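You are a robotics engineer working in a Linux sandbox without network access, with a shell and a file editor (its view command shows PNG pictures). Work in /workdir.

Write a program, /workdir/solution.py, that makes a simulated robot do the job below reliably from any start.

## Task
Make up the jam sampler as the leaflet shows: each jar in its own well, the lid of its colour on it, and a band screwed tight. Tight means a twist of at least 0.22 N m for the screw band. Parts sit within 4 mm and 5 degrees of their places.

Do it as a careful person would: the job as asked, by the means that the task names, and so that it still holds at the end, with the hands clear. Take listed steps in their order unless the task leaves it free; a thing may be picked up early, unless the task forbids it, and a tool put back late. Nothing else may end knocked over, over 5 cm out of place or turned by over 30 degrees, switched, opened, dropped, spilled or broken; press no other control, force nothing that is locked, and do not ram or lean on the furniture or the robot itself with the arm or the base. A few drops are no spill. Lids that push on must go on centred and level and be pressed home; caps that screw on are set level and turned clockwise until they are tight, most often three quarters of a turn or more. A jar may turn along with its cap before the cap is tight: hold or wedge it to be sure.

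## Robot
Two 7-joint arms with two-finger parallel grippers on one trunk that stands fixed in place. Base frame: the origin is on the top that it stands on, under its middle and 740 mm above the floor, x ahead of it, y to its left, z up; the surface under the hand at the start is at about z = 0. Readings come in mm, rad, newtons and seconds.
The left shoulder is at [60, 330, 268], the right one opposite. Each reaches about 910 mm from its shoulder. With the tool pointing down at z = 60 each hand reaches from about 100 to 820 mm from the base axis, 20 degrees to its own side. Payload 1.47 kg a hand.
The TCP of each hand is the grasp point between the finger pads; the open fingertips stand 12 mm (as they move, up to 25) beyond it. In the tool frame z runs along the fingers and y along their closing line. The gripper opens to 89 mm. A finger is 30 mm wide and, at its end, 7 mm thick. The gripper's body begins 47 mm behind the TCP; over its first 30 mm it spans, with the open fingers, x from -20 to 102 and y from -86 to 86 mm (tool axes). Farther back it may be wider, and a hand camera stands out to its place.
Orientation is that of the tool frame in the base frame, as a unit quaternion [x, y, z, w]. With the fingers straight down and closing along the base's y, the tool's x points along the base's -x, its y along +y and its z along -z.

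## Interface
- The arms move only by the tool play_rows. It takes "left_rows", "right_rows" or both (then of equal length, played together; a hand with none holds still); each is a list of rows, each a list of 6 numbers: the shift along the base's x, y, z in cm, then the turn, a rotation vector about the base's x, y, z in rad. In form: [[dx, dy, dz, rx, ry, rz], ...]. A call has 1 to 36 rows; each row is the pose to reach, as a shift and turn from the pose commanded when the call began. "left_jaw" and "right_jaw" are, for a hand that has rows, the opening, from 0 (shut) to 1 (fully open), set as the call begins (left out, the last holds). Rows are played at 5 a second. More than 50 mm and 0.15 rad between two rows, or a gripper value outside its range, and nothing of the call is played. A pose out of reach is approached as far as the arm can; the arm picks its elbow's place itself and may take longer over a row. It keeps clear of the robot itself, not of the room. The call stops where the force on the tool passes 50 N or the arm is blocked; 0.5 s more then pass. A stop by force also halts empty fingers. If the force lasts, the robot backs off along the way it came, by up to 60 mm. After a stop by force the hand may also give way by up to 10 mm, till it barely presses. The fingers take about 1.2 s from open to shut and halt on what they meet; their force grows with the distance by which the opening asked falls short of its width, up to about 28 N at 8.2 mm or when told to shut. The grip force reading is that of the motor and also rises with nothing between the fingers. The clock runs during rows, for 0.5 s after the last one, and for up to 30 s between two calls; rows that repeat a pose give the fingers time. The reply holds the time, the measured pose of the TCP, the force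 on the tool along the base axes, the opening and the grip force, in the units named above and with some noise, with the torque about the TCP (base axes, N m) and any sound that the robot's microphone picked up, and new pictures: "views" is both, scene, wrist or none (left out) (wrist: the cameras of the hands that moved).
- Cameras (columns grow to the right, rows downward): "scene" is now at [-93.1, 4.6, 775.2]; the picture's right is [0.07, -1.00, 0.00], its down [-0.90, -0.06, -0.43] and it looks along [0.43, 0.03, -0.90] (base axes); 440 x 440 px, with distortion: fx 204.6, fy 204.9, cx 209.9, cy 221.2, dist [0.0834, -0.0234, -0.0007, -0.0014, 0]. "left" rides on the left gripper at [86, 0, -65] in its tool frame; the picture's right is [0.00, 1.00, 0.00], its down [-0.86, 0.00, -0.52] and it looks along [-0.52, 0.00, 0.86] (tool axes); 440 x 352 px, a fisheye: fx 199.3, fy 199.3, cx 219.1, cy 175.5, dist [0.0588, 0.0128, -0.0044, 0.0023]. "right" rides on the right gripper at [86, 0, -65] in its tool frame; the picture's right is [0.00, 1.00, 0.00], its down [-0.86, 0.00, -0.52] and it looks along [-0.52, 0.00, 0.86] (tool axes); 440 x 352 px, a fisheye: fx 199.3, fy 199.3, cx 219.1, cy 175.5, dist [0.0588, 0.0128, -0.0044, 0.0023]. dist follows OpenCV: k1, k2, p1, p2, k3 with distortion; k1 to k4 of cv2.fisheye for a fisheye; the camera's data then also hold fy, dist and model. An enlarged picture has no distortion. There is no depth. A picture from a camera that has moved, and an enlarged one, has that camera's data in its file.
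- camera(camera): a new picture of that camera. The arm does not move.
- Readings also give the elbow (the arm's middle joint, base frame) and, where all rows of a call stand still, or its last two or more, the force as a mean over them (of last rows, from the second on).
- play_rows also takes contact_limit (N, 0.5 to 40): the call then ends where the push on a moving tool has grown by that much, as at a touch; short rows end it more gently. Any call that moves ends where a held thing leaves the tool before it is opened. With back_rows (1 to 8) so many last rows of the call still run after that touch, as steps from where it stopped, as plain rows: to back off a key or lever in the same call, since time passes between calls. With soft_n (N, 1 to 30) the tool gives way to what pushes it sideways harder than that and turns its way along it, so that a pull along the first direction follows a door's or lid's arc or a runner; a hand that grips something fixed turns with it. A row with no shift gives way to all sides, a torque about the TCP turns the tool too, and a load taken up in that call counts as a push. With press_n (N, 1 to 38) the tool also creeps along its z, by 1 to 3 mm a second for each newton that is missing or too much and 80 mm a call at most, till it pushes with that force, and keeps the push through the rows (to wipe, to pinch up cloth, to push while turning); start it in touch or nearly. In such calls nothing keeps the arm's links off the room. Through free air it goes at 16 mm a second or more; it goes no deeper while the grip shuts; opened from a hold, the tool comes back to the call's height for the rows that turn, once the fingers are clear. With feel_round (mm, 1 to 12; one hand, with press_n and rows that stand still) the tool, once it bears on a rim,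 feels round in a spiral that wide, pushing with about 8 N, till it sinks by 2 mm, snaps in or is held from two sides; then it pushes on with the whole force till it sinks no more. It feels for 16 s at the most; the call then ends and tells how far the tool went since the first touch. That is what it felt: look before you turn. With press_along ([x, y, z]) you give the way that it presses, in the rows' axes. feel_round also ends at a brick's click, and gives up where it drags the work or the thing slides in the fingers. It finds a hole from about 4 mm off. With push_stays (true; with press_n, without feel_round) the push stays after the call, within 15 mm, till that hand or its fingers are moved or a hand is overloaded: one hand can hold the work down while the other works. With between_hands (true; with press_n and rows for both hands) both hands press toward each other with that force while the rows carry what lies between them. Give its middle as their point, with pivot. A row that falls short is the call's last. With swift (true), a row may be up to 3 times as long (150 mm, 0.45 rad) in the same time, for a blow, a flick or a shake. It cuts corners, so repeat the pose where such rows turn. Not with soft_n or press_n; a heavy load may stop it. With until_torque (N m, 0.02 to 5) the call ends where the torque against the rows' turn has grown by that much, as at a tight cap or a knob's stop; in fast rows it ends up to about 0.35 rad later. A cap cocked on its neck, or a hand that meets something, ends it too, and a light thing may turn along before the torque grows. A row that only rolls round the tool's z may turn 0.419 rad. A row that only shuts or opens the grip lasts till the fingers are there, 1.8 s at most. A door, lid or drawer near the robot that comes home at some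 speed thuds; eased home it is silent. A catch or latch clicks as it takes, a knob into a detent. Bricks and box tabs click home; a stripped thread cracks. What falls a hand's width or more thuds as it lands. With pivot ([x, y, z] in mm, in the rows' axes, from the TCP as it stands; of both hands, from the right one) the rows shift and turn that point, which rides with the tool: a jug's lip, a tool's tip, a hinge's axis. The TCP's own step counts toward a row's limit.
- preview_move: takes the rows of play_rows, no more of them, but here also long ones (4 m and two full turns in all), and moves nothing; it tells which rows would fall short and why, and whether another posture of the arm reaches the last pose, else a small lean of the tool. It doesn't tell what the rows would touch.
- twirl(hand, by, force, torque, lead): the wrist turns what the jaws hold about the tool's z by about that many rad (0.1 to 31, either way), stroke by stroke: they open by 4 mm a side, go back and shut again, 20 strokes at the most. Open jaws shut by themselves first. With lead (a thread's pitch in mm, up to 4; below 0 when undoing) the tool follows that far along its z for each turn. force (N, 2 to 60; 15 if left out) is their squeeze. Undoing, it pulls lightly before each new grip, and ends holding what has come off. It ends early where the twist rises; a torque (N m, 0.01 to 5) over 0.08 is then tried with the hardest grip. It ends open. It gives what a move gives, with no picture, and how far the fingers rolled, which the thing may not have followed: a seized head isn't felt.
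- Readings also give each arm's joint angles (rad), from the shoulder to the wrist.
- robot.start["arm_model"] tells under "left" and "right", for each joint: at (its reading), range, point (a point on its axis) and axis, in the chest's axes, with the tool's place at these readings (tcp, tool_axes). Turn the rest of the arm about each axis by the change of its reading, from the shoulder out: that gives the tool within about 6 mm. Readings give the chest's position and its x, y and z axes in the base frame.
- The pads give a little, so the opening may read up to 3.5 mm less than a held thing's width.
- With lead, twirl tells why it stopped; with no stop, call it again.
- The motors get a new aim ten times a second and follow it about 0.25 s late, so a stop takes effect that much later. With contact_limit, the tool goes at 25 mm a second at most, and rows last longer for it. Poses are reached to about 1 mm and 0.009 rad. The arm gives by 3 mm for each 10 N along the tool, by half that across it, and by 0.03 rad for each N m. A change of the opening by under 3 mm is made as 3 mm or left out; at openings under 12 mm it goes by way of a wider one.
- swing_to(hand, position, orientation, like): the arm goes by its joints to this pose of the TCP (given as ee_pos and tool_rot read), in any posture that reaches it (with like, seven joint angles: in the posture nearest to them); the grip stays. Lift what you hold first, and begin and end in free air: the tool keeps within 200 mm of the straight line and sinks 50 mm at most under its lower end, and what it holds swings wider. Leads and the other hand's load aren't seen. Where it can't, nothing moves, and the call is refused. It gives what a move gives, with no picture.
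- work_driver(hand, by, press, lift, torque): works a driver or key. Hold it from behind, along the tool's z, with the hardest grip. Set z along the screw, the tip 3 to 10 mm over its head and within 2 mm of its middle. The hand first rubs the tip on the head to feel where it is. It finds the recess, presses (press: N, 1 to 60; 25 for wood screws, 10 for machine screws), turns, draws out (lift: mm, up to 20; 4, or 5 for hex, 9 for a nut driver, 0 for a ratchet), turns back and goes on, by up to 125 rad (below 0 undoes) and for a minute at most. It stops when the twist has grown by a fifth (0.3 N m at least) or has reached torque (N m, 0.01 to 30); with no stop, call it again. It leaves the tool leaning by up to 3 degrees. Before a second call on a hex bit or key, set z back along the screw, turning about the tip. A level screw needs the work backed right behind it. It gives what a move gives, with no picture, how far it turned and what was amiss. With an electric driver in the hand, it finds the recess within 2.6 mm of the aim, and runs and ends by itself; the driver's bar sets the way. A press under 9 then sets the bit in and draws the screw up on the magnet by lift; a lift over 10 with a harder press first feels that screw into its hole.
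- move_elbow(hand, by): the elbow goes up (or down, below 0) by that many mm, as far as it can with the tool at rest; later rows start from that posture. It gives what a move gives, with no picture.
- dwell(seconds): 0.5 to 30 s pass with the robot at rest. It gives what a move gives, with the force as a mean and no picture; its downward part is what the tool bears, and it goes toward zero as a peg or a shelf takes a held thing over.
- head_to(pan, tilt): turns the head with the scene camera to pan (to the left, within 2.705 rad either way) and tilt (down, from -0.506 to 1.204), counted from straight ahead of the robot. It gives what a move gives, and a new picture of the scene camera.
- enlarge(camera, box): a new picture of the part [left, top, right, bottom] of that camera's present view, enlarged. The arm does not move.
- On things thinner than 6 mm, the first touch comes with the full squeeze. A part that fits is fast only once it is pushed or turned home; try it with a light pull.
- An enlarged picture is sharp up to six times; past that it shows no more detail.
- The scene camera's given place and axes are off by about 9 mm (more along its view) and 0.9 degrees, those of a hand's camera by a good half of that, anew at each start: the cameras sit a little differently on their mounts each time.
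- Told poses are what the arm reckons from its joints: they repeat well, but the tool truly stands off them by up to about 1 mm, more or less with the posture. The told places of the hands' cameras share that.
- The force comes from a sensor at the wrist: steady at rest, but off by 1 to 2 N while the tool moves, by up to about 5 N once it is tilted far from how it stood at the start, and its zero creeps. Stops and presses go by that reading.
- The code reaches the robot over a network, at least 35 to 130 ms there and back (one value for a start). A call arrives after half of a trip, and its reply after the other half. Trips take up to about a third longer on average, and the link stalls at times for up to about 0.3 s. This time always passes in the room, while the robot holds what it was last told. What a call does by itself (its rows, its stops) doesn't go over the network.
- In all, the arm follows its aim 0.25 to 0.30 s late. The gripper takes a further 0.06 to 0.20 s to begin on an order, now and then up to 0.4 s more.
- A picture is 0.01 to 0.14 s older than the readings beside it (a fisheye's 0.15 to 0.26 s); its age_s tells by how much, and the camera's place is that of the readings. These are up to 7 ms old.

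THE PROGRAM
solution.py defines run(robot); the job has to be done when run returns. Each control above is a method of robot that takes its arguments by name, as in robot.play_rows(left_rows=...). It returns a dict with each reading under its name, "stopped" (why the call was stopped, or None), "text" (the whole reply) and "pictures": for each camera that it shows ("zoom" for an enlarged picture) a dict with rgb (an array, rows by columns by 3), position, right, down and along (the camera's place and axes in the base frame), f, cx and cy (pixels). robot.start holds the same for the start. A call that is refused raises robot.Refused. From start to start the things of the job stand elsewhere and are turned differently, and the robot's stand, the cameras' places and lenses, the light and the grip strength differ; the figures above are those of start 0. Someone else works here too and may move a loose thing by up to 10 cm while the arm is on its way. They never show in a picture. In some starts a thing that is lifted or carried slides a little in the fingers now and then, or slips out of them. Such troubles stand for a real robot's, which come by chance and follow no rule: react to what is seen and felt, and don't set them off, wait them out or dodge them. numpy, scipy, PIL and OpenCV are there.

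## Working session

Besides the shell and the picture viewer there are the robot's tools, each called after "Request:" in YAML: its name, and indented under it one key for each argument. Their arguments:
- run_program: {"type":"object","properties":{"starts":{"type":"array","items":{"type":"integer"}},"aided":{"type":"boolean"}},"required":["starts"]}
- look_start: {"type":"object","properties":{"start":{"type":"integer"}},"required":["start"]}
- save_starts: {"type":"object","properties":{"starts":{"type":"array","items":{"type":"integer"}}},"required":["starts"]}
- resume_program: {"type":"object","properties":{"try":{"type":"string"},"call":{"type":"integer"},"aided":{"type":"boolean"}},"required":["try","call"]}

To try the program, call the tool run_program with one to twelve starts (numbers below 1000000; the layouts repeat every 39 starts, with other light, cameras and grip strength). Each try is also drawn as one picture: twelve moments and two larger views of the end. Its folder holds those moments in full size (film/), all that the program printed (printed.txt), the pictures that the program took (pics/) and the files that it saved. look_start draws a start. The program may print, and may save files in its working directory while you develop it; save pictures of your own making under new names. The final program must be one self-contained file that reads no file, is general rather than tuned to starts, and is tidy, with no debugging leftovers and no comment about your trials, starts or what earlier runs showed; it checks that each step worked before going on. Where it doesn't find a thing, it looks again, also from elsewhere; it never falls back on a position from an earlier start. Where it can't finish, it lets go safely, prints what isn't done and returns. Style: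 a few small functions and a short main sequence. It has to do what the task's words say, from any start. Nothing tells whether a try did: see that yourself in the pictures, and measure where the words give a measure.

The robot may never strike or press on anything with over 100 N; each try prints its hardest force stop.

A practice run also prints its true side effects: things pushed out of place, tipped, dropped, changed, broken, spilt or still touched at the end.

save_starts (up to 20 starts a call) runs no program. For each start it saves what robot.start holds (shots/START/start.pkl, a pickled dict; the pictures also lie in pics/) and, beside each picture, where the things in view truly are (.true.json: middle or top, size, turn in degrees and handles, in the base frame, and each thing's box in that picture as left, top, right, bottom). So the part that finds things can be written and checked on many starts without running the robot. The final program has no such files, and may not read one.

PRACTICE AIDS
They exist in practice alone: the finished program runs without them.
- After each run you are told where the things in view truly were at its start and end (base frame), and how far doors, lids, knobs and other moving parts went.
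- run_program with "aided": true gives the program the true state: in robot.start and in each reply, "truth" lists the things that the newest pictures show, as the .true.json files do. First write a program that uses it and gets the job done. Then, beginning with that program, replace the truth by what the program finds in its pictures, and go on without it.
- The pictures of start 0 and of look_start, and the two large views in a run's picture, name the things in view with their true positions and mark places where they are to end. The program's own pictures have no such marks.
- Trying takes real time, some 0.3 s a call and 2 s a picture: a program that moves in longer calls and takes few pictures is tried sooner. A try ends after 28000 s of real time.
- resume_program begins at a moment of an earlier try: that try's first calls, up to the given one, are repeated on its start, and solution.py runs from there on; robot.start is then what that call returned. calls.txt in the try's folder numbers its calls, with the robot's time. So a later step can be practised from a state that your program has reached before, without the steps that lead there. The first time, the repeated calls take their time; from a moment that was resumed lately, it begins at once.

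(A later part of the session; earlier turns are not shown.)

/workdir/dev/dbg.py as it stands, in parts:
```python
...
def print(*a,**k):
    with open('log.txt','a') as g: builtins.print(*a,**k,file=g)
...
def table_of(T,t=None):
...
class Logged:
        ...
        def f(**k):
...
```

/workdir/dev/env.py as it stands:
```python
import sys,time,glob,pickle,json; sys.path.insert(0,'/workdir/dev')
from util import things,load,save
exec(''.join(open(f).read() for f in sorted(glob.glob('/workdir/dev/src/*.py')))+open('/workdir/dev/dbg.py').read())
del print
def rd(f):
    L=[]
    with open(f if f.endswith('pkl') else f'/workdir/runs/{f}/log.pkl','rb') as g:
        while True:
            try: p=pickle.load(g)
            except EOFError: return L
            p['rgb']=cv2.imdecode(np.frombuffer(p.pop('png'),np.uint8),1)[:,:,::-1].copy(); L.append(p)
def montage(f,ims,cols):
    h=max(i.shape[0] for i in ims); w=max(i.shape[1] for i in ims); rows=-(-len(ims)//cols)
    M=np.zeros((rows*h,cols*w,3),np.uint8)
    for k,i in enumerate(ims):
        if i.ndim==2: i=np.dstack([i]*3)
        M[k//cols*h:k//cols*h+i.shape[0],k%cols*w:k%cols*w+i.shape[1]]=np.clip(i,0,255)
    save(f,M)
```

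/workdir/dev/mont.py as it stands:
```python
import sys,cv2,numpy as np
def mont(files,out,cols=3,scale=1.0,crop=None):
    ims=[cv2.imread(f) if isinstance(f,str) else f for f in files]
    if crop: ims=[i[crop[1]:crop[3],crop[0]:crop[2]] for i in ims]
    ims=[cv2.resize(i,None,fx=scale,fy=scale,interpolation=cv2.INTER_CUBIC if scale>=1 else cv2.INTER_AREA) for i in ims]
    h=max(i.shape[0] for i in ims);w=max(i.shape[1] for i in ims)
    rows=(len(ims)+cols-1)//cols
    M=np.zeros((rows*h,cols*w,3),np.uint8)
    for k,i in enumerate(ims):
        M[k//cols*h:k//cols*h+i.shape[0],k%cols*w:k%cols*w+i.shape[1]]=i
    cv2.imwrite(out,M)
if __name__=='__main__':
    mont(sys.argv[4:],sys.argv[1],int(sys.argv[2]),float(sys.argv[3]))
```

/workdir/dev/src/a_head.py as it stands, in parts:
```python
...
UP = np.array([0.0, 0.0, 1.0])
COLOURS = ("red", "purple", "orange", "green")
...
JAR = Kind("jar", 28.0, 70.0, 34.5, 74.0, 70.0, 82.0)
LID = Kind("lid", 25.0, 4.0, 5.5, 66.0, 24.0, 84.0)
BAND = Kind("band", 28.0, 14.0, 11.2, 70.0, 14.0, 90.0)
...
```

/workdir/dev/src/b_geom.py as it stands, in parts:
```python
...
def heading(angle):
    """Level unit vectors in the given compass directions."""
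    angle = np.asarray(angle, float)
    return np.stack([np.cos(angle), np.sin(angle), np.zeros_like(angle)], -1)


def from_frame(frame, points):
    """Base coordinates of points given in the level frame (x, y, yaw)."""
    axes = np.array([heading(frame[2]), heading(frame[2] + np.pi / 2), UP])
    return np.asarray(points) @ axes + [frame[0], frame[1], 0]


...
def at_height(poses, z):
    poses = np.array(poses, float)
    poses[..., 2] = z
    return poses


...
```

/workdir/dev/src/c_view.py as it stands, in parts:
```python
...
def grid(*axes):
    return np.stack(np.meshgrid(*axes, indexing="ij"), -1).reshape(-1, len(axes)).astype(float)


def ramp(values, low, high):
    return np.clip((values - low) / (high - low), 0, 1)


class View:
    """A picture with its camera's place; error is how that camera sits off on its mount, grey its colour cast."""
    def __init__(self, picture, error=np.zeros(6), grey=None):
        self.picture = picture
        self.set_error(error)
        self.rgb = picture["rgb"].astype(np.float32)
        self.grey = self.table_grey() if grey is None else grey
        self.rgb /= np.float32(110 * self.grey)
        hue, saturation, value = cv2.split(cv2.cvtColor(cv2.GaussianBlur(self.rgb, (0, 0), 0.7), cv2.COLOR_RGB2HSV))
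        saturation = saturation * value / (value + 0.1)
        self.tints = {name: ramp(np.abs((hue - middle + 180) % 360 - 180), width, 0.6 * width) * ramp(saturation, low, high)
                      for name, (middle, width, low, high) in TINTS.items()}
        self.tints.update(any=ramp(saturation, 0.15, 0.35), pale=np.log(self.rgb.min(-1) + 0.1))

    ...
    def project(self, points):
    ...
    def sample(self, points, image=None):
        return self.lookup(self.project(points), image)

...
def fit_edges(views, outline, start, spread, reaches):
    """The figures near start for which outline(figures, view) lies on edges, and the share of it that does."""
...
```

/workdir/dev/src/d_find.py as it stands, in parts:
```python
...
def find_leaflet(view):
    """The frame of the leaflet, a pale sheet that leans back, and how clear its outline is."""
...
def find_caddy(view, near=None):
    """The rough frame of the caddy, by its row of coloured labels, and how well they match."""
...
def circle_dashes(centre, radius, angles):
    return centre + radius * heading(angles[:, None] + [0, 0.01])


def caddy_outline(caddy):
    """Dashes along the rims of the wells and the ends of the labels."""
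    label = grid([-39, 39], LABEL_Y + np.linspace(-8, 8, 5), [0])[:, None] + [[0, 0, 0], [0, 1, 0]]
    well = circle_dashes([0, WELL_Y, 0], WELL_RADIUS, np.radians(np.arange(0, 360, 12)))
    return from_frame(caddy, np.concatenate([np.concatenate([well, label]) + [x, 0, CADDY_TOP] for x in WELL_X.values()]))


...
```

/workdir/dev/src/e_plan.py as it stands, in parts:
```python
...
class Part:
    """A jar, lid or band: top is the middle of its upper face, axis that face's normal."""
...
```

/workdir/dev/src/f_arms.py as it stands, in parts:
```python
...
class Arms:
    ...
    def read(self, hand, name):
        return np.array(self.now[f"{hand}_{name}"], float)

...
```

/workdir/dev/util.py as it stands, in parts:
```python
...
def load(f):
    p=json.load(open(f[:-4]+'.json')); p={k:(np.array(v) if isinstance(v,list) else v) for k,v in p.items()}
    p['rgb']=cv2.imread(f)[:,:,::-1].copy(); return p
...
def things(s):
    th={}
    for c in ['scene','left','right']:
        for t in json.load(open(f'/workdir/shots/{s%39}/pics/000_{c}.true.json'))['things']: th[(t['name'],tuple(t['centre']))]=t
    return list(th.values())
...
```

View /workdir/view/a.png

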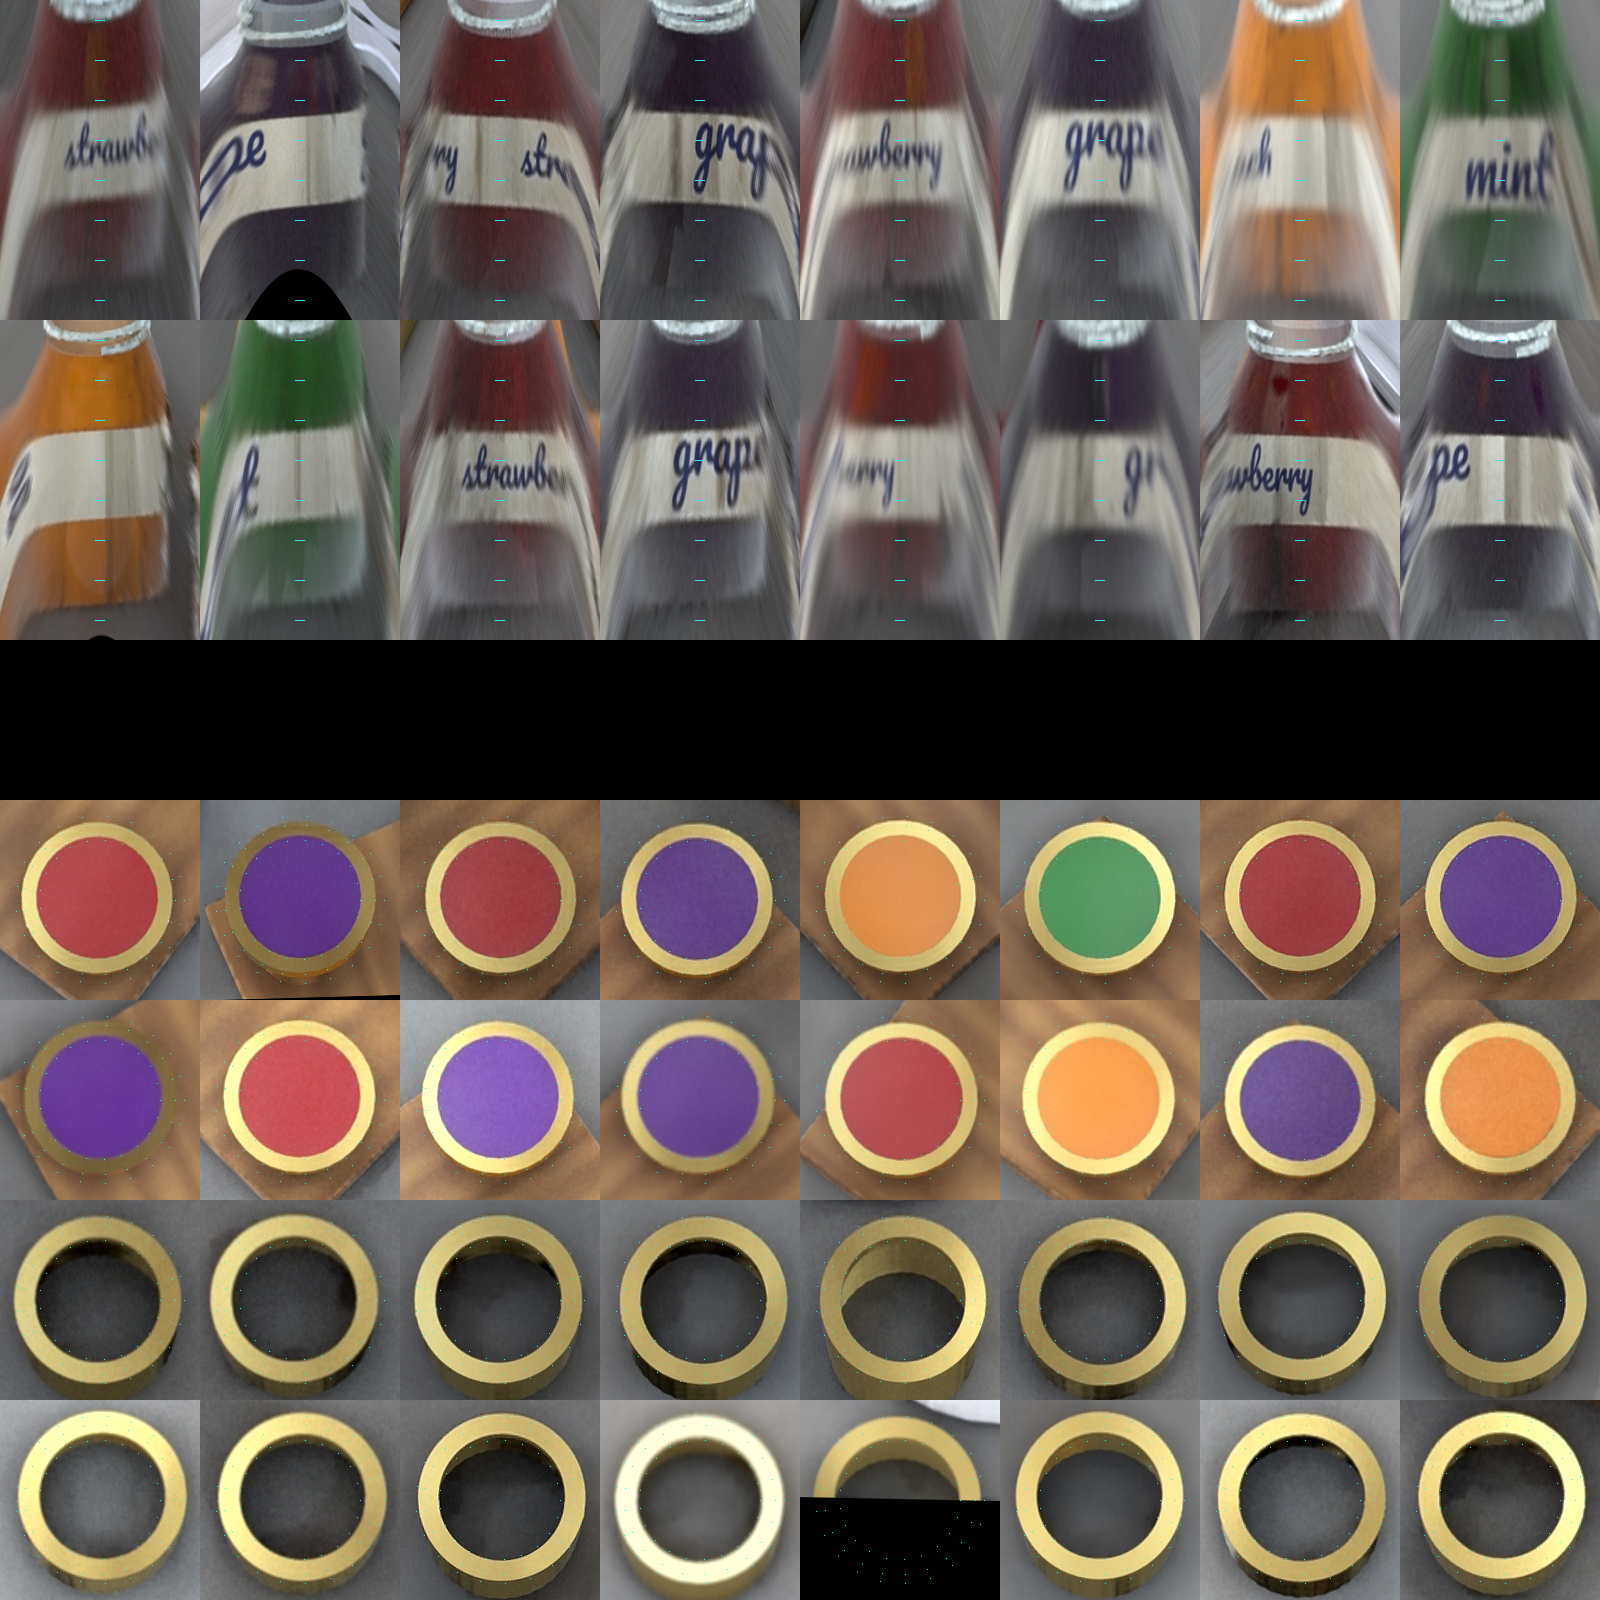

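```bash
cd /workdir; cat > dev/c4.py <<'E'
exec(open('/workdir/dev/env.py').read())
CAL=pickle.load(open('view/cal.pkl','rb'))
np.set_printoptions(precision=2)
D={'jar':[],'lid':[],'band':[]}
for (r,h),(k,e,g) in CAL.items():
    for p in rd(r):
        if p['cam']==h and p['tag'].startswith('hover'):
            v=View(p,e,g); T=table_of(p['truth']); kind=p['tag'][6:]; ee=p['readings'][h+'_ee_pos']
            v.q=min([x for x in T.loose if x.kind.name==kind],key=lambda x:np.hypot(*(x.top-ee)[:2])); D[kind].append(v)
            d=v.origin-v.q.top; v.a0=np.arctan2(d[1],d[0])
def ol(f,v): return np.concatenate([circle_dashes(at_height(v.q.top,z),f[0],v.a0+np.linspace(-1.1,1.1,25)) for z in f[1:3]])
print(fit_edges(D['jar'],ol,np.array([27.5,23,45]),np.array([3,5,5]),(3,2,2)))
def ol(f,v): return np.concatenate([circle_dashes(v.q.top+f[2]*UP,r,v.a0+np.linspace(-3.1,3.1,40)) for r in f[:2]])
print(fit_edges(D['lid'],ol,np.array([20.5,25,0]),np.array([3,5,5]),(3,2,2)))
print(fit_edges(D['band'],ol,np.array([21,28,0]),np.array([3,5,5]),(3,2,2)))
E
python3 dev/c4.py; ls runs/007_start0/pics runs/015_start0/pics; python3 dev/mont.py view/a.png 4 1 $(ls runs/007_start0/pics/*zoom*.png | head -8)
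```

```text
(array([27.83, 23.77, 46.13]), np.float64(0.7518181818181818))
(array([19.87, 24.74,  1.4 ]), np.float64(0.7744318181818182))
(array([20.54, 27.37,  1.17]), np.float64(0.6191964285714285))
runs/007_start0/pics:
000_left.json
000_left.png
000_right.json
000_right.png
000_scene.json
000_scene.png
004_left.json
004_left.png
005_zoom.json
005_zoom.png
007_left.json
007_left.png
009_left.json
009_left.png
010_zoom.json
010_zoom.png
016_left.json
016_left.png
017_zoom.json
017_zoom.png
020_left.json
020_left.png
021_zoom.json
021_zoom.png
024_left.json
024_left.png
025_zoom.json
025_zoom.png
033_right.json
033_right.png
034_zoom.json
034_zoom.png
038_right.json
038_right.png
039_zoom.json
039_zoom.png
045_right.json
045_right.png
046_zoom.json
046_zoom.png
048_right.json
048_right.png
049_zoom.json
049_zoom.png
053_right.json
053_right.png
054_zoom.json
054_zoom.png
059_right.json
059_right.png
060_zoom.json
060_zoom.png
066_right.json
066_right.png
067_zoom.json
067_zoom.png
074_right.json
074_right.png
075_zoom.json
075_zoom.png
077_right.json
077_right.png
078_zoom.json
078_zoom.png
081_right.json
081_right.png
083_right.json
083_right.png
085_right.json
085_right.png
087_right.json
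087_right.png
090_right.json
090_right.png
092_right.json
092_right.png
094_right.json
094_right.png
096_right.json
096_right.png
099_right.json
099_right.png
101_right.json
101_right.png
103_right.json
103_right.png
105_right.json
105_right.png
108_right.json
108_right.png
110_right.json
110_right.png

runs/015_start0/pics:
048_zoom.json
048_zoom.png
050_right.json
050_right.png
072_zoom.json
072_zoom.png
080_zoom.json
080_zoom.png
085_zoom.json
085_zoom.png
124_zoom.json
124_zoom.png
```

View /workdir/view/a.png

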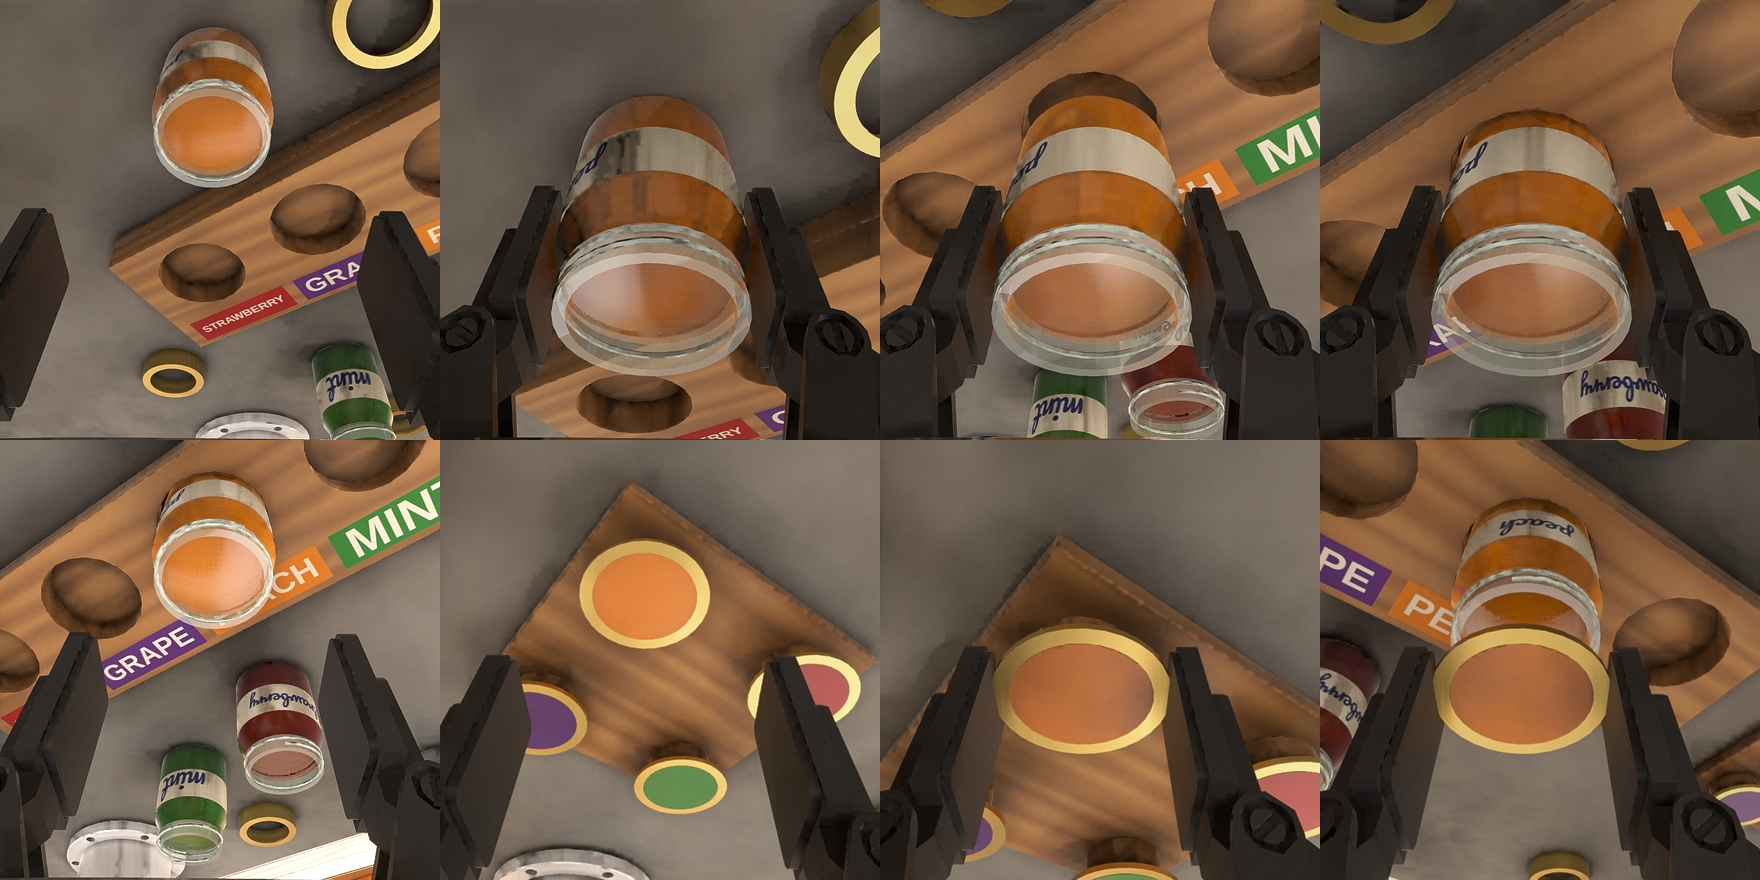

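```bash
cd /workdir; cat runs/007_start0/pics/004_left.json; echo; cat runs/007_start0/pics/005_zoom.json; echo; cat > dev/c5.py <<'E'
exec(open('/workdir/dev/env.py').read())
np.set_printoptions(precision=3)
L=rd('018_start2')
for i in (0,1,2,7,8,9): print({k:v for k,v in L[i].items() if k in('position','right','down','along','f','cx','cy')})
T=table_of(things(0))
for a,b in (('004_left','005_zoom'),('024_left','025_zoom'),('016_left','017_zoom'),('048_right','049_zoom')):
    for f in (a,b):
        v=View(load(f'runs/007_start0/pics/{f}.png'))
        if f==a: c=find_caddy(v,T.caddy)[0]; z=View(load(f'runs/007_start0/pics/{b}.png')); px=z.project(caddy_outline(c)[:,0]); keep=((px>5)&(px<435)).all(1); c=np.append(c,0)
        c,q=fit_edges([v],lambda f,v:caddy_outline(f[:3])[keep]+f[3]*UP,c,np.array([10,10,.1,10]),(4,3,2)); print(f,c,q)
E
python3 dev/c5.py
```

```text
{"position": [514.5, 69.0, 206.0], "right": [-0.565, -0.8251, -0.0013], "down": [-0.709, 0.4848, 0.5121], "along": [-0.422, 0.2902, -0.8589], "f": 199.3, "cx": 219.1, "cy": 175.5, "fy": 199.3, "dist": [0.0588, 0.0128, -0.0044, 0.0023], "model": "fisheye", "age_s": 0.219}
{"position": [514.6, 69.2, 206.0], "right": [-0.5648, -0.8252, -0.0012], "down": [-0.7091, 0.4846, 0.5122], "along": [-0.4221, 0.2901, -0.8589], "f": 408.1, "cx": 217.3, "cy": 129.1, "age_s": 0.213}
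{'position': array([-91.1,  -0.1, 776.7]), 'right': array([-0.002, -1.   ,  0.   ]), 'down': array([-0.891,  0.002, -0.454]), 'along': array([ 0.454, -0.001, -0.891]), 'f': 209.7, 'cx': 209.9, 'cy': 221.2}
{'position': array([-91.1,  -0.1, 776.7]), 'right': array([-0.002, -1.   ,  0.   ]), 'down': array([-0.891,  0.002, -0.454]), 'along': array([ 0.454, -0.001, -0.891]), 'f': 473.0, 'cx': 347.9, 'cy': 286.5}
{'position': array([-91.1,  -0.1, 776.7]), 'right': array([-0.002, -1.   ,  0.   ]), 'down': array([-0.891,  0.002, -0.454]), 'along': array([ 0.454, -0.001, -0.891]), 'f': 473.0, 'cx': 69.1, 'cy': 286.5}
{'position': array([278.1, -92.4, 265.1]), 'right': array([-0.519,  0.855, -0.004]), 'down': array([0.729, 0.445, 0.52 ]), 'along': array([ 0.447,  0.267, -0.854]), 'f': 199.3, 'cx': 219.1, 'cy': 175.5}
{'position': array([583.7, 174.9, 138.7]), 'right': array([-1.   , -0.002,  0.003]), 'down': array([0.002, 0.513, 0.859]), 'along': array([-0.003,  0.859, -0.513]), 'f': 422.6, 'cx': 217.4, 'cy': 261.6}
{'position': array([512.8, 120.8, 187.2]), 'right': array([-0.347, -0.938, -0.001]), 'down': array([-0.803,  0.296,  0.517]), 'along': array([-0.485,  0.181, -0.856]), 'f': 422.6, 'cx': 217.4, 'cy': 261.6}
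004_left [321.331  76.253  -1.586  -7.775] 0.9381443298969072
005_zoom [320.341  75.888  -1.581  -7.924] 0.9278350515463918
024_left [320.131  76.182  -1.577  -8.332] 0.6875
025_zoom [321.31   75.036  -1.577  -8.421] 0.7232142857142857
016_left [336.764  72.544  -1.625   0.609] 0.47191011235955055
017_zoom [336.392  72.723  -1.613   0.863] 0.30337078651685395
048_right [318.298  72.58   -1.579   2.474] 0.6105263157894737
049_zoom [318.278  71.915  -1.578   2.884] 0.5684210526315789
```

```bash
cd /workdir
cat > dev/c4.py <<'E'
exec(open('/workdir/dev/env.py').read())
CAL=pickle.load(open('view/cal.pkl','rb'))
np.set_printoptions(precision=2)
ims=[]
V=[]
for (r,h),(k,e,g) in CAL.items():
    for p in rd(r):
        if p['cam']==h and p['tag']=='hover jar':
            v=View(p,e,g); T=table_of(p['truth']); ee=p['readings'][h+'_ee_pos']
            v.top=min([x for x in T.loose if x.kind is JAR],key=lambda x:np.hypot(*(x.top-ee)[:2])).top; V.append(v)
V=V[:8]
for f in ('010','017','021','025'):
    v=View(load(f'runs/007_start0/pics/{f}_zoom.png'),np.array([0,0,-8,0,0,0.])); d=v.picture['along']*[1,1,0]; d/=np.linalg.norm(d)
    v.top=v.picture['position']+86*d-53*UP
    if f=='025': v.top[2]=82
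    V.append(v)
for v in V:
    d=v.origin-v.top; a0=np.arctan2(d[1],d[0])
    def ol(f,v): return np.concatenate([circle_dashes(f-z*UP,28,a0+np.linspace(-1.1,1.1,25)) for z in (25.5,48)])
    top,q=fit_edges([v],ol,v.top,np.array([5,5,.01]),(7,5,3,2,1)); print(top-v.top,q)
    a,b=np.meshgrid(np.arange(-33,33,.165),np.arange(-33,33,.165)); P=from_frame((*top[:2],a0),np.stack([b,a,a*0+top[2]],-1))
    im=np.clip(v.sample(P)*120,0,255).astype(np.uint8)
    for R in (20,25):
        for t in np.arange(0,6.28,.2): cv2.circle(im,(round(200+R/.165*np.cos(t)),round(200+R/.165*np.sin(t))),1,(0,0,255),-1)
    ims.append(im)
montage('view/a.png',ims,4)
E
python3 dev/c4.py
```

```text
[-1.45  0.19  0.  ] 0.94
[-1.6  1.   0. ] 0.92
[-0.9  -0.23  0.  ] 0.98
[-1.23 -0.35  0.  ] 0.98
[-0.86  0.25  0.  ] 0.92
[-0.82  0.34  0.  ] 0.94
[-0.32  0.14  0.  ] 0.92
[-0.42 -0.06  0.  ] 0.86
[-0.9   2.31 -0.  ] 0.9
[-0.89  2.2  -0.  ] 0.96
[-0.92  2.21 -0.  ] 0.94
[0.2  2.04 0.  ] 0.92
```

View /workdir/view/a.png

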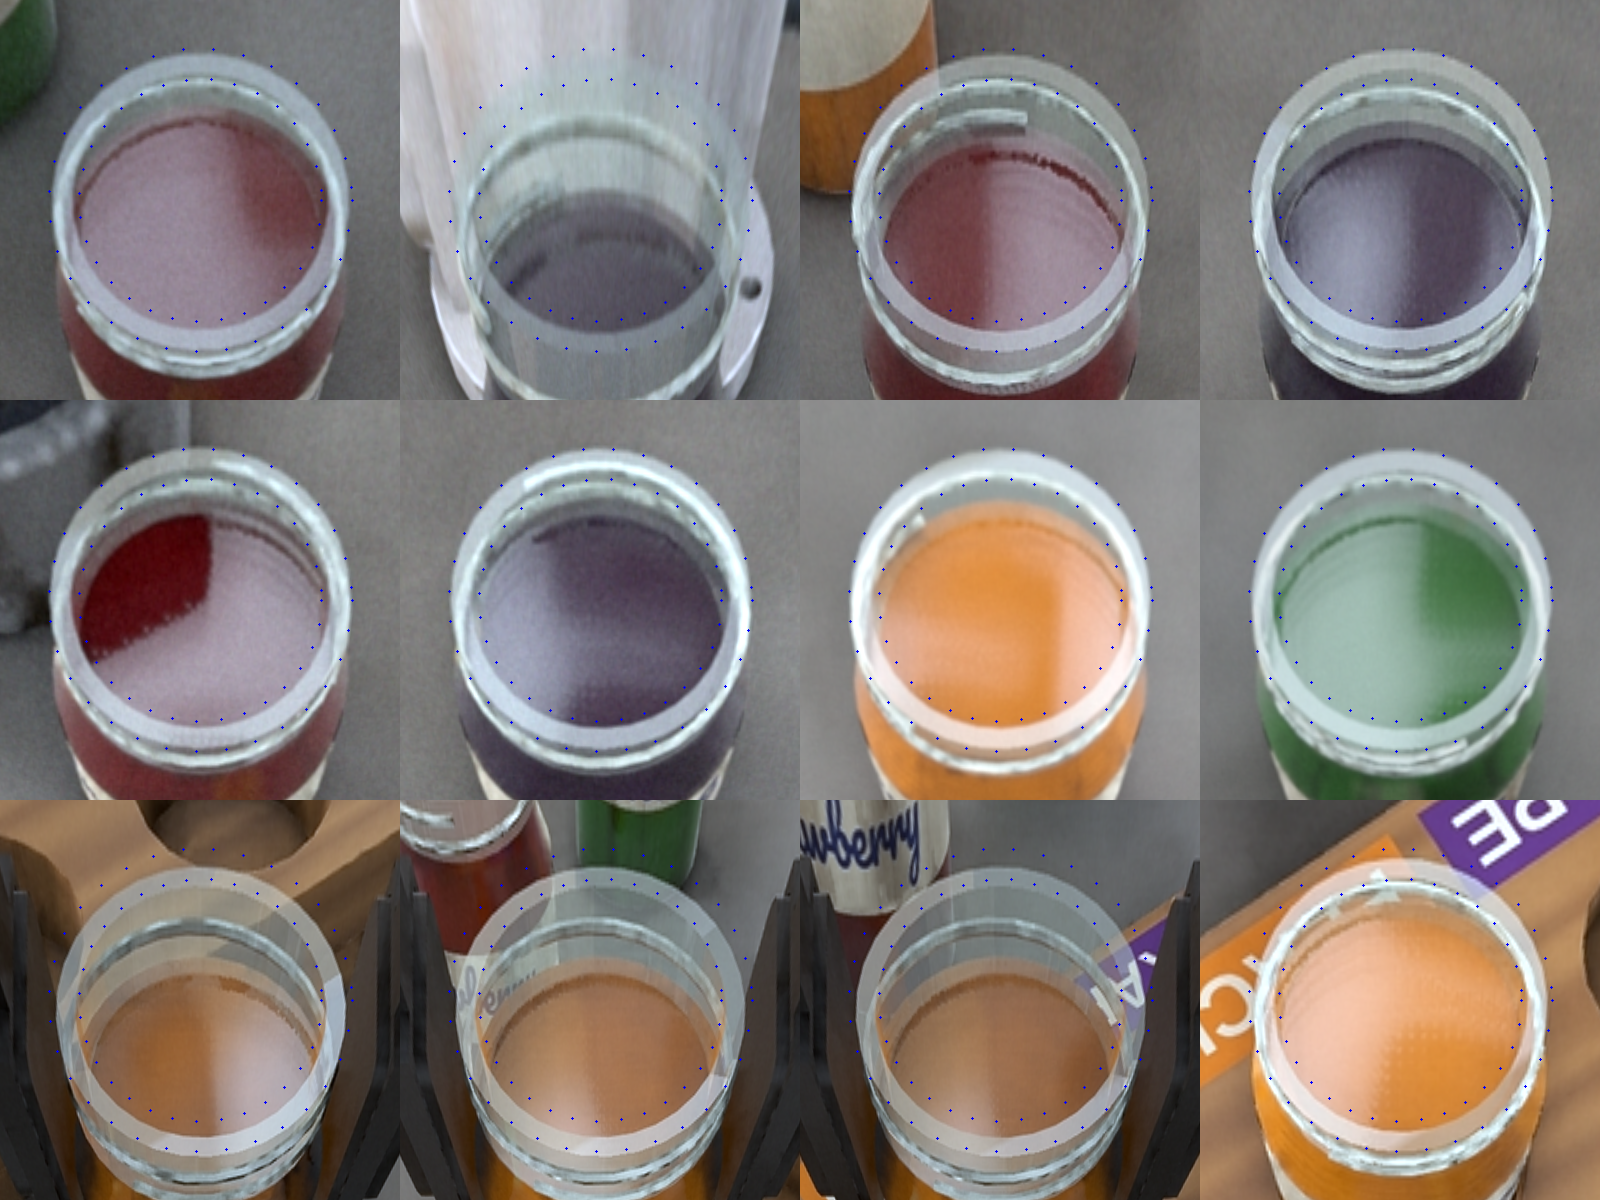

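```bash
cd /workdir; python3 - <<'E'
f='/workdir/dev/src/d_find.py'; s=open(f).read().rstrip()+'''


def toward_camera(view, points):
    offset = view.origin - points
    return np.arctan2(offset[..., 1], offset[..., 0])


def likeness(view, kind, colour, tops):
    """How much the picture looks like that part with its top at each of these places, from 0 to 1."""
    def share(tint, radius, depth=0, angles=np.arange(12) * np.pi / 6):
        ring = radius * heading(toward_camera(view, tops)[:, None] + angles)
        return view.sample(tops[:, None] + ring - depth * UP, view.tints[tint]).mean(1)

    if kind is BAND:
        signs = [share("gold", 22.5), share("gold", 26), 1 - share("any", 10), 1 - share("gold", 36, 7)]
    elif kind is LID:
        signs = [share(colour, 7), share(colour, 16), share("gold", 22.5), 1 - share("gold", 30)]
    else:
        front, flanks = np.linspace(-0.8, 0.8, 7), np.array([-1.7, -1.3, 1.3, 1.7])
        label = ramp(share("pale", 28, 37, front) - share("pale", 28, 17, front), -0.2, 0.5)
        signs = [share(colour, 28, 17, front), share(colour, 10, 4), label, 1 - share(colour, 37, 20, flanks)]
    return np.prod(signs, 0)


def sightings(view, kind, colour, tops, count=1):
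    """The likeliest parts among these places, the best first."""
    scores, parts = likeness(view, kind, colour, tops), []
    for _ in range(count):
        best = scores.argmax()
        parts.append(Part(kind, colour, tops[best], score=scores[best]))
        scores = np.where(np.linalg.norm(tops - tops[best], axis=1) < 45, 0, scores)
    return parts


def around(point, reach, step):
    steps = np.arange(-reach, reach + step / 2, step)
    return point + grid(steps, steps, [0])


# circular edges that a camera sees: radius, depth under the top, and the arc, counted from the side that faces it
EDGES = {JAR: [(28, 25.5, -1.1, 1.1), (28, 48, -1.1, 1.1)],
         LID: [(20, 0, -1.5, 1.5), (20, 0, 1.6, 4.7), (25, 0, 1.2, 5.1)],
         BAND: [(20.7, 0, -1.8, 1.8), (27.7, 0, -1.5, 1.5), (27.7, 0, 1.6, 4.7)]}


def measure(view, part, spread=(4, 4, 0.01, 1e-4, 1e-4), reaches=(4, 2, 1.2)):
    """The part with its edges fitted to the picture; spread is how freely x, y, z and its tilt may change."""
    def outline(figures, _):
        return figures[:3] + dashes @ Rotation.from_rotvec([-figures[4], figures[3], 0]).as_matrix().T

    facing = toward_camera(view, part.top)
    dashes = np.concatenate([circle_dashes(-depth * UP, radius, facing + np.linspace(first, last, 24))
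                             for radius, depth, first, last in EDGES[part.kind]])
    figures, quality = fit_edges([view], outline, np.append(part.top, part.axis[:2]), np.array(spread), reaches)
    return Part(part.kind, part.colour, figures[:3], Rotation.from_rotvec([-figures[4], figures[3], 0]).apply(UP), quality)


'''
open(f,'w').write(s)
E
cat > dev/c6.py <<'E'
exec(open('/workdir/dev/env.py').read())
CAL=pickle.load(open('view/cal.pkl','rb'))
RUNS=[r[5:] for r in sorted(glob.glob('runs/01[78]*'))]
SORTS=[(k,c) for k in (JAR,LID) for c in COLOURS]+[(BAND,None)]
for r in RUNS:
    L=rd(r); lf=find_leaflet(View(L[0]))[0]; t0=time.time()
    P=table_of(things(int(r.split('start')[1]))); allT={}
    for p in L: 
        for x in p['truth']: allT[x['name'],tuple(x['centre'])]=x
    T=table_of(allT.values())
    res={}; fp={}
    for p in L[1:]:
        if p['tag'].startswith('hover'): continue
        v=View(p,CAL.get((r,p['cam']),(0,np.zeros(6)))[1])
        for k,c in SORTS:
            tops=grid(np.arange(-40,760,4),np.arange(-760,760,4),[k.start_top]); tops=tops[np.hypot(*(tops-v.origin).T[:2])<1.3*v.origin[2]]
            near=cv2.dilate(v.tints[c or 'gold'],np.ones((5,5)) if c else np.ones((9,9)))
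            tops=tops[v.sample(tops+(0 if c else [24,0,0]),near)>0.3]
            if not len(tops): continue
            for s in sightings(v,k,c,tops,6):
                m=[q for q in T.loose if q.kind is k and q.colour==c and np.linalg.norm(q.top-s.top)<45]
                if m: res.setdefault(id(m[0]),[]).append(s.score)
                else: fp.setdefault((k,c),[]).append((s.score,p['cam'][0],p['n'],s.top[:2]))
    print(r,'%.1fs'%(time.time()-t0))
    for k in (JAR,LID,BAND):
        print('  ',k.name,' '.join((q.colour or 'b')[0]+':'+','.join('%d'%(100*x) for x in sorted(res.get(id(q),[0]))[::-1][:3]) for q in T.loose if q.kind is k),'  FP',' '.join('%s:%d%s%d'%((c or 'b')[0],100*f[0],f[1],f[2])+(str(f[3]) if f[0]>.4 else '') for kk,c in SORTS if kk is k for f in [max(fp.get((k,c),[(0,'',0,0)]),key=lambda x:x[0])]))
E
python3 dev/c6.py
```

```text
017_start3 1.0s
   jar r:99,97,75 p:48,32,5 o:100,100,100 g:99,99,98   FP r:53r41[348. 140.] p:19r37 o:59l18[ 308. -168.] g:73l18[232. 132.]
   lid r:3,1 p:35,17,14 o:90,65,25 g:46,0   FP r:3s5 p:0s5 o:10s6 g:8l11
   band b:97,95,95 b:74 b:73,40,4 b:86,84,65   FP b:20s5
017_start7 1.0s
   jar r:94,93,67 p:73,15,6 o:99,63,9 g:92,88,87   FP r:49r8[ 636. -628.] p:20s5 o:46s5[360.  28.] g:13r8
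   lid r:38,26,20 p:54,51,49 o:82,81,70 g:66,65,49   FP r:8s6 p:0l18 o:9s6 g:12s6
   band b:90,89,69 b:92,91,90 b:74,73,69 b:75,4   FP b:12l14
018_start10 0.9s
   jar r:79,46,44 p:73,69,62 o:98 g:99,98,98   FP r:26s6 p:27r38 o:57s6[ 344. -376.] g:16r42
   lid r:24,15,3 p:45,17,3 o:79,70,62 g:62,11,0   FP r:1s5 p:1r38 o:11s5 g:7l12
   band b:99,98,96 b:96,96,92 b:98,98,97 b:91,89,73   FP b:16s5
018_start18 0.6s
   jar r:93,80,52 p:36,34,6 o:99,97,81 g:98,80,78   FP r:28l12 p:16l12 o:51s7[ 272. -368.] g:11l15
   lid r:29,0 p:32,12,0 o:51,45,18 g:34,27,0   FP r:2s7 p:0l19 o:9s7 g:11s7
   band b:99,69,69 b:67,7 b:99,3 b:61,16,3   FP b:10s7
018_start2 0.9s
   jar r:79,78,72 p:64,18,15 o:82 g:97,92,88   FP r:30l11 p:22l18 o:71s5[532. 256.] g:15l18
   lid r:45,22,1 p:19,18,13 o:78,62,59 g:42   FP r:3r8 p:0s5 o:11r31 g:10r31
   band b:61,60 b:98,97,97 b:98,60,8 b:95,71,69   FP b:10r31
018_start24 0.9s
   jar r:99,99,99 p:71 o:91 g:100,96   FP r:42r39[312. 184.] p:19r35 o:52s7[ 276. -308.] g:55l8[396. 428.]
   lid r:36,1,0 p:92,51,35 o:77,60,35 g:28,26,17   FP r:4s7 p:0s6 o:13r35 g:9r32
   band b:85,72,12 b:78,58 b:99,84,69 b:96,90,74   FP b:16s6
018_start29 1.0s
   jar r:61,53,46 p:83,61,54 o:100,100,99 g:97,73   FP r:37s5 p:19s5 o:54s6[276.  44.] g:78l11[536. 520.]
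   lid r:84,68,64 p:79,79,69 o:98,98,90 g:97,91,89   FP r:9r8 p:0l14 o:12r40 g:12s6
   band b:92,91,23 b:90,88,85 b:76,71,68 b:96   FP b:11s6
018_start34 0.9s
   jar r:100,100,99 p:55,25,21 o:0 g:100,99,99   FP r:27l19 p:32r39 o:66l12[544. 248.] g:15s6
   lid r:36,18 p:62,42,34 o:77,76,59 g:79,40,12   FP r:2s7 p:0l19 o:9r32 g:10s7
   band b:97,91,83 b:100,99,99 b:98,97,93 b:93,64,64   FP b:16s6
018_start37 0.9s
   jar r:100,85,82 p:30,9,1 o:99 g:99,75,69   FP r:34l19 p:27l15 o:65l19[ 400. -120.] g:15r39
   lid r:33,32,24 p:31,27,24 o:91,90,76 g:54,17,0   FP r:3r8 p:0s6 o:9r35 g:9s6
   band b:97,95,90 b:73,72,66 b:99,99,92 b:98,57,5   FP b:8r8
018_start4 0.6s
   jar r:96 p:43,25,9 o:82,79,76 g:98,97,28 p:0 p:0   FP r:43l12[180. 160.] p:21l12 o:43s5[ 332. -172.] g:36l19
   lid r:1 p:18,14,14 o:75,14 g:58,4,0   FP r:1r8 p:0s5 o:11s5 g:5s6
   band b:84,84,82 b:76,59,56 b:93,92,78 b:96,93,77   FP b:8r8
```

```bash
cd /workdir; python3 - <<'E'
f='/workdir/dev/src/d_find.py'; s=open(f).read()
a=s.index('    elif kind is LID:'); b=s.index('def sightings')
s=s[:a]+'''    elif kind is LID:
        rim = share("gold", 22.5) + ramp(share("bright", 22.5) - np.maximum(share("bright", 15), share("bright", 30)), 0, 0.4)
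        signs = [share(colour, 7), share(colour, 16)**2, ramp(rim, 0, 0.8), share("any", 22.5)**2, 1 - share("gold", 31)]
    else:
        front, flanks = np.linspace(-0.8, 0.8, 7), np.array([-1.7, -1.3, 1.3, 1.7])
        shoulder, label, foot = (share("pale", 28, depth, front) for depth in (17, 37, 59))
        signs = [ramp(share(colour, 28, 17, front), 0, 0.6), ramp(share(colour, 10, 4), -0.2, 0.7),
                 ramp(label - shoulder, 0, 0.5), ramp(label - foot, -0.1, 0.3), ramp(share("pale", 24, 2) - shoulder, 0.1, 0.5),
                 1 - share(colour, 37, 20, flanks), ramp(share("any", 24, 2), 1.1, 0.6)]
    return np.prod(signs, 0)


'''+s[b:]
open(f,'w').write(s)
f='/workdir/dev/src/c_view.py'; s=open(f).read()
s=s.replace("pale=np.log(self.rgb.min(-1) + 0.1))","pale=np.log(self.rgb.min(-1) + 0.1),\n                          bright=np.log(self.rgb[..., :2].min(-1) + 0.1))")
open(f,'w').write(s)
E
python3 dev/c6.py | grep -v band
```

```text
017_start3 1.4s
   jar r:100,100,100 p:89,61,4 o:100,100,100 g:100,100,100   FP r:9s5 p:10r41 o:34r37 g:6s6
   lid r:18,1 p:12,6,1 o:95,36,20 g:74,0   FP r:23s6 p:19r37 o:29s6 g:7s5
017_start7 1.3s
   jar r:100,100 p:100,30 o:100 g:100,100,100   FP r:44r8[ 556. -512.] p:7l18 o:20l14 g:23r8
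   lid r:85,82,57 p:53,48,37 o:99,91,88 g:83,83,42   FP r:19r44 p:14r41 o:15s6 g:8r44
018_start10 1.2s
   jar r:100,86,86 p:100,100,100 o:100 g:100,100,100   FP r:13s5 p:43r42[360.  72.] o:18r42 g:7r42
   lid r:41,16,10 p:15,4,2 o:89,86,73 g:94,2,0   FP r:29r42 p:14r42 o:32s5 g:8s6
018_start18 0.8s
   jar r:100,88,68 p:62,57,18 o:100,100,100 g:100,100,100   FP r:11s7 p:5l12 o:16l15 g:2l19
   lid r:90,7 p:3,1,0 o:87,20,8 g:56,7,0   FP r:37s7 p:12l15 o:14s6 g:8s7
018_start2 1.2s
   jar r:100,100,100 p:100,54,39 o:0 g:100,100,100   FP r:22s5 p:4l11 o:19l18 g:14l18
   lid r:68,28,9 p:2,2,1 o:92,67,30 g:85   FP r:28l14 p:17s5 o:20s6 g:9s6
018_start24 1.2s
   jar r:100,100,100 p:100 o:100 g:100,100   FP r:37r39 p:5r39 o:23s6 g:28r9
   lid r:91,0,0 p:51,50,7 o:92,65,30 g:42,5,2   FP r:24s6 p:13s6 o:22r35 g:8r35
018_start29 1.3s
   jar r:1,1,0 p:100,100,100 o:100,100,100 g:100   FP r:26r8 p:5l18 o:16r47 g:24r8
   lid r:95,77,65 p:62,59,52 o:100,99,99 g:99,98,74   FP r:25r47 p:13l11 o:30s6 g:7l18
018_start34 1.3s
   jar r:100,100,100 p:93,52,52 o:0 g:100,100,100   FP r:10s7 p:24l19 o:23r9 g:3l19
   lid r:43,12,0 p:37,25,6 o:94,90,70 g:74,72,1   FP r:23r35 p:16r35 o:15l15 g:6l15
018_start37 1.4s
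   jar r:100,100,68 p:77,31,5 o:100 g:100,0   FP r:10r35 p:9r32 o:23s5 g:8r35
   lid r:21,12,10 p:13,6,4 o:99,87,83 g:94,2,0   FP r:26l12 p:14l15 o:19l19 g:9r39
018_start4 0.8s
   jar r:100 p:100,62,39 o:100,100,81 g:100,100,47 p:0 p:0   FP r:11l15 p:18l12 o:22s5 g:13l12
   lid r:2 p:11,4,0 o:65,18 g:81,0,0   FP r:22s5 p:11l15 o:46s6[152.   8.] g:6l19
```

```bash
cd /workdir; grep -n "soft_n\|press_n\|until_torque" runs/012_start0/calls.txt runs/015_start0/calls.txt | cut -c1-260 | tail -12; ls runs/012_start0; sed -n 1,200p dev/t5.py | head -70; python3 - <<'E'
import pickle
s=pickle.load(open('/workdir/shots/0/start.pkl','rb'))
print([k for k in s]); 
for j in s['arm_model']['left']['joints'] if 'joints' in s['arm_model']['left'] else s['arm_model']['left'].items(): print(j)
E
```

```text
calls.txt
film
film.png
pics
printed.txt
solution.py
from env import *
t=table_of(things(34)); t.loose=[]; t.placed=[Part(BAND,c,t.well(c,85)) for c in COLOURS]
top=t.well('green',85); print(top)
np.set_printoptions(precision=0,linewidth=250)
print(np.degrees(AZIMUTHS))
for h in HANDS:
  for l in (20,28,35):
    p=grip_poses(h,top-13*UP,AZIMUTHS,np.radians(l)); print('turn',h,l,np.clip(t.room(h,p,66,top),-9,99).astype(int))
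  for l in (38,44,50):
    p=grip_poses(h,at_height(top,32),AZIMUTHS,np.radians(l)); p=shifted(p,14*heading(p[:,3])); print('hold',h,l,np.clip(t.room(h,shifted(p,5*UP),70,top),-9,99).astype(int)); print('back',h,l,np.clip(t.room(h,backed_off(p),70,top),-9,99).astype(int))
# mast picture
L=rd('018_start34'); ims=[]
for p in [p for p in L if p['tag']=='calib']:
    v=View(p); im=cv2.resize(p['rgb'],None,fx=1.5,fy=1.5)
    for x in (-50,0,50):
        for z in (0,50,100,150,200,250,300):
            u=np.int32(v.project(np.array([x,0,z*1.]))*1.5); cv2.circle(im,tuple(map(int,u)),2,(255,0,0) if x else (0,255,0),-1)
    ims.append(im)
montage('../view/a.png',[ims[i] for i in (1,5)],2)
['stopped', 'text', 'time', 'left_ee_pos', 'left_tool_rot', 'left_contact_force', 'left_wrist_torque', 'left_width', 'left_grip_force', 'left_joint angles', 'left_elbow', 'right_ee_pos', 'right_tool_rot', 'right_contact_force', 'right_wrist_torque', 'right_width', 'right_grip_force', 'right_joint angles', 'right_elbow', 'chest position', 'chest axes', 'head pan, tilt', 'pictures', 'arm_model']
('at', [-1.02276, -0.2721, 0.7025, 2.14169, 0.18535, 1.21423, 2.73999])
('range', [[-3.05433, 3.05433], [-2.02458, 2.05949], [-3.05433, 3.05433], [-0.05236, 3.15905], [-3.05433, 3.05433], [-1.65806, 3.10669], [-3.05433, 3.05433]])
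('point', [[60.0, 330.0, 0.0], [60.0, 330.0, 0.0], [19.0, 262.8, 282.3], [68.0, 278.0, 293.0], [393.3, 401.5, 245.3], [393.3, 401.5, 245.3], [463.2, 431.5, 148.3]])
('axis', [[0.0, 0.0, -1.0], [-0.8535, 0.5211, 0.0], [0.1401, 0.2294, -0.9632], [-0.3271, 0.9289, 0.1737], [-0.862, -0.3686, 0.3479], [-0.3929, 0.9196, 0.0009], [-0.0007, -0.0013, 1.0]])
('slides', [False, False, False, False, False, False, False])
('tcp', [463.3, 431.7, -1.5])
('tool_axes', [[-1.0, -0.0022, -0.0007], [-0.0022, 1.0, 0.0013], [0.0007, 0.0013, -1.0]])
```

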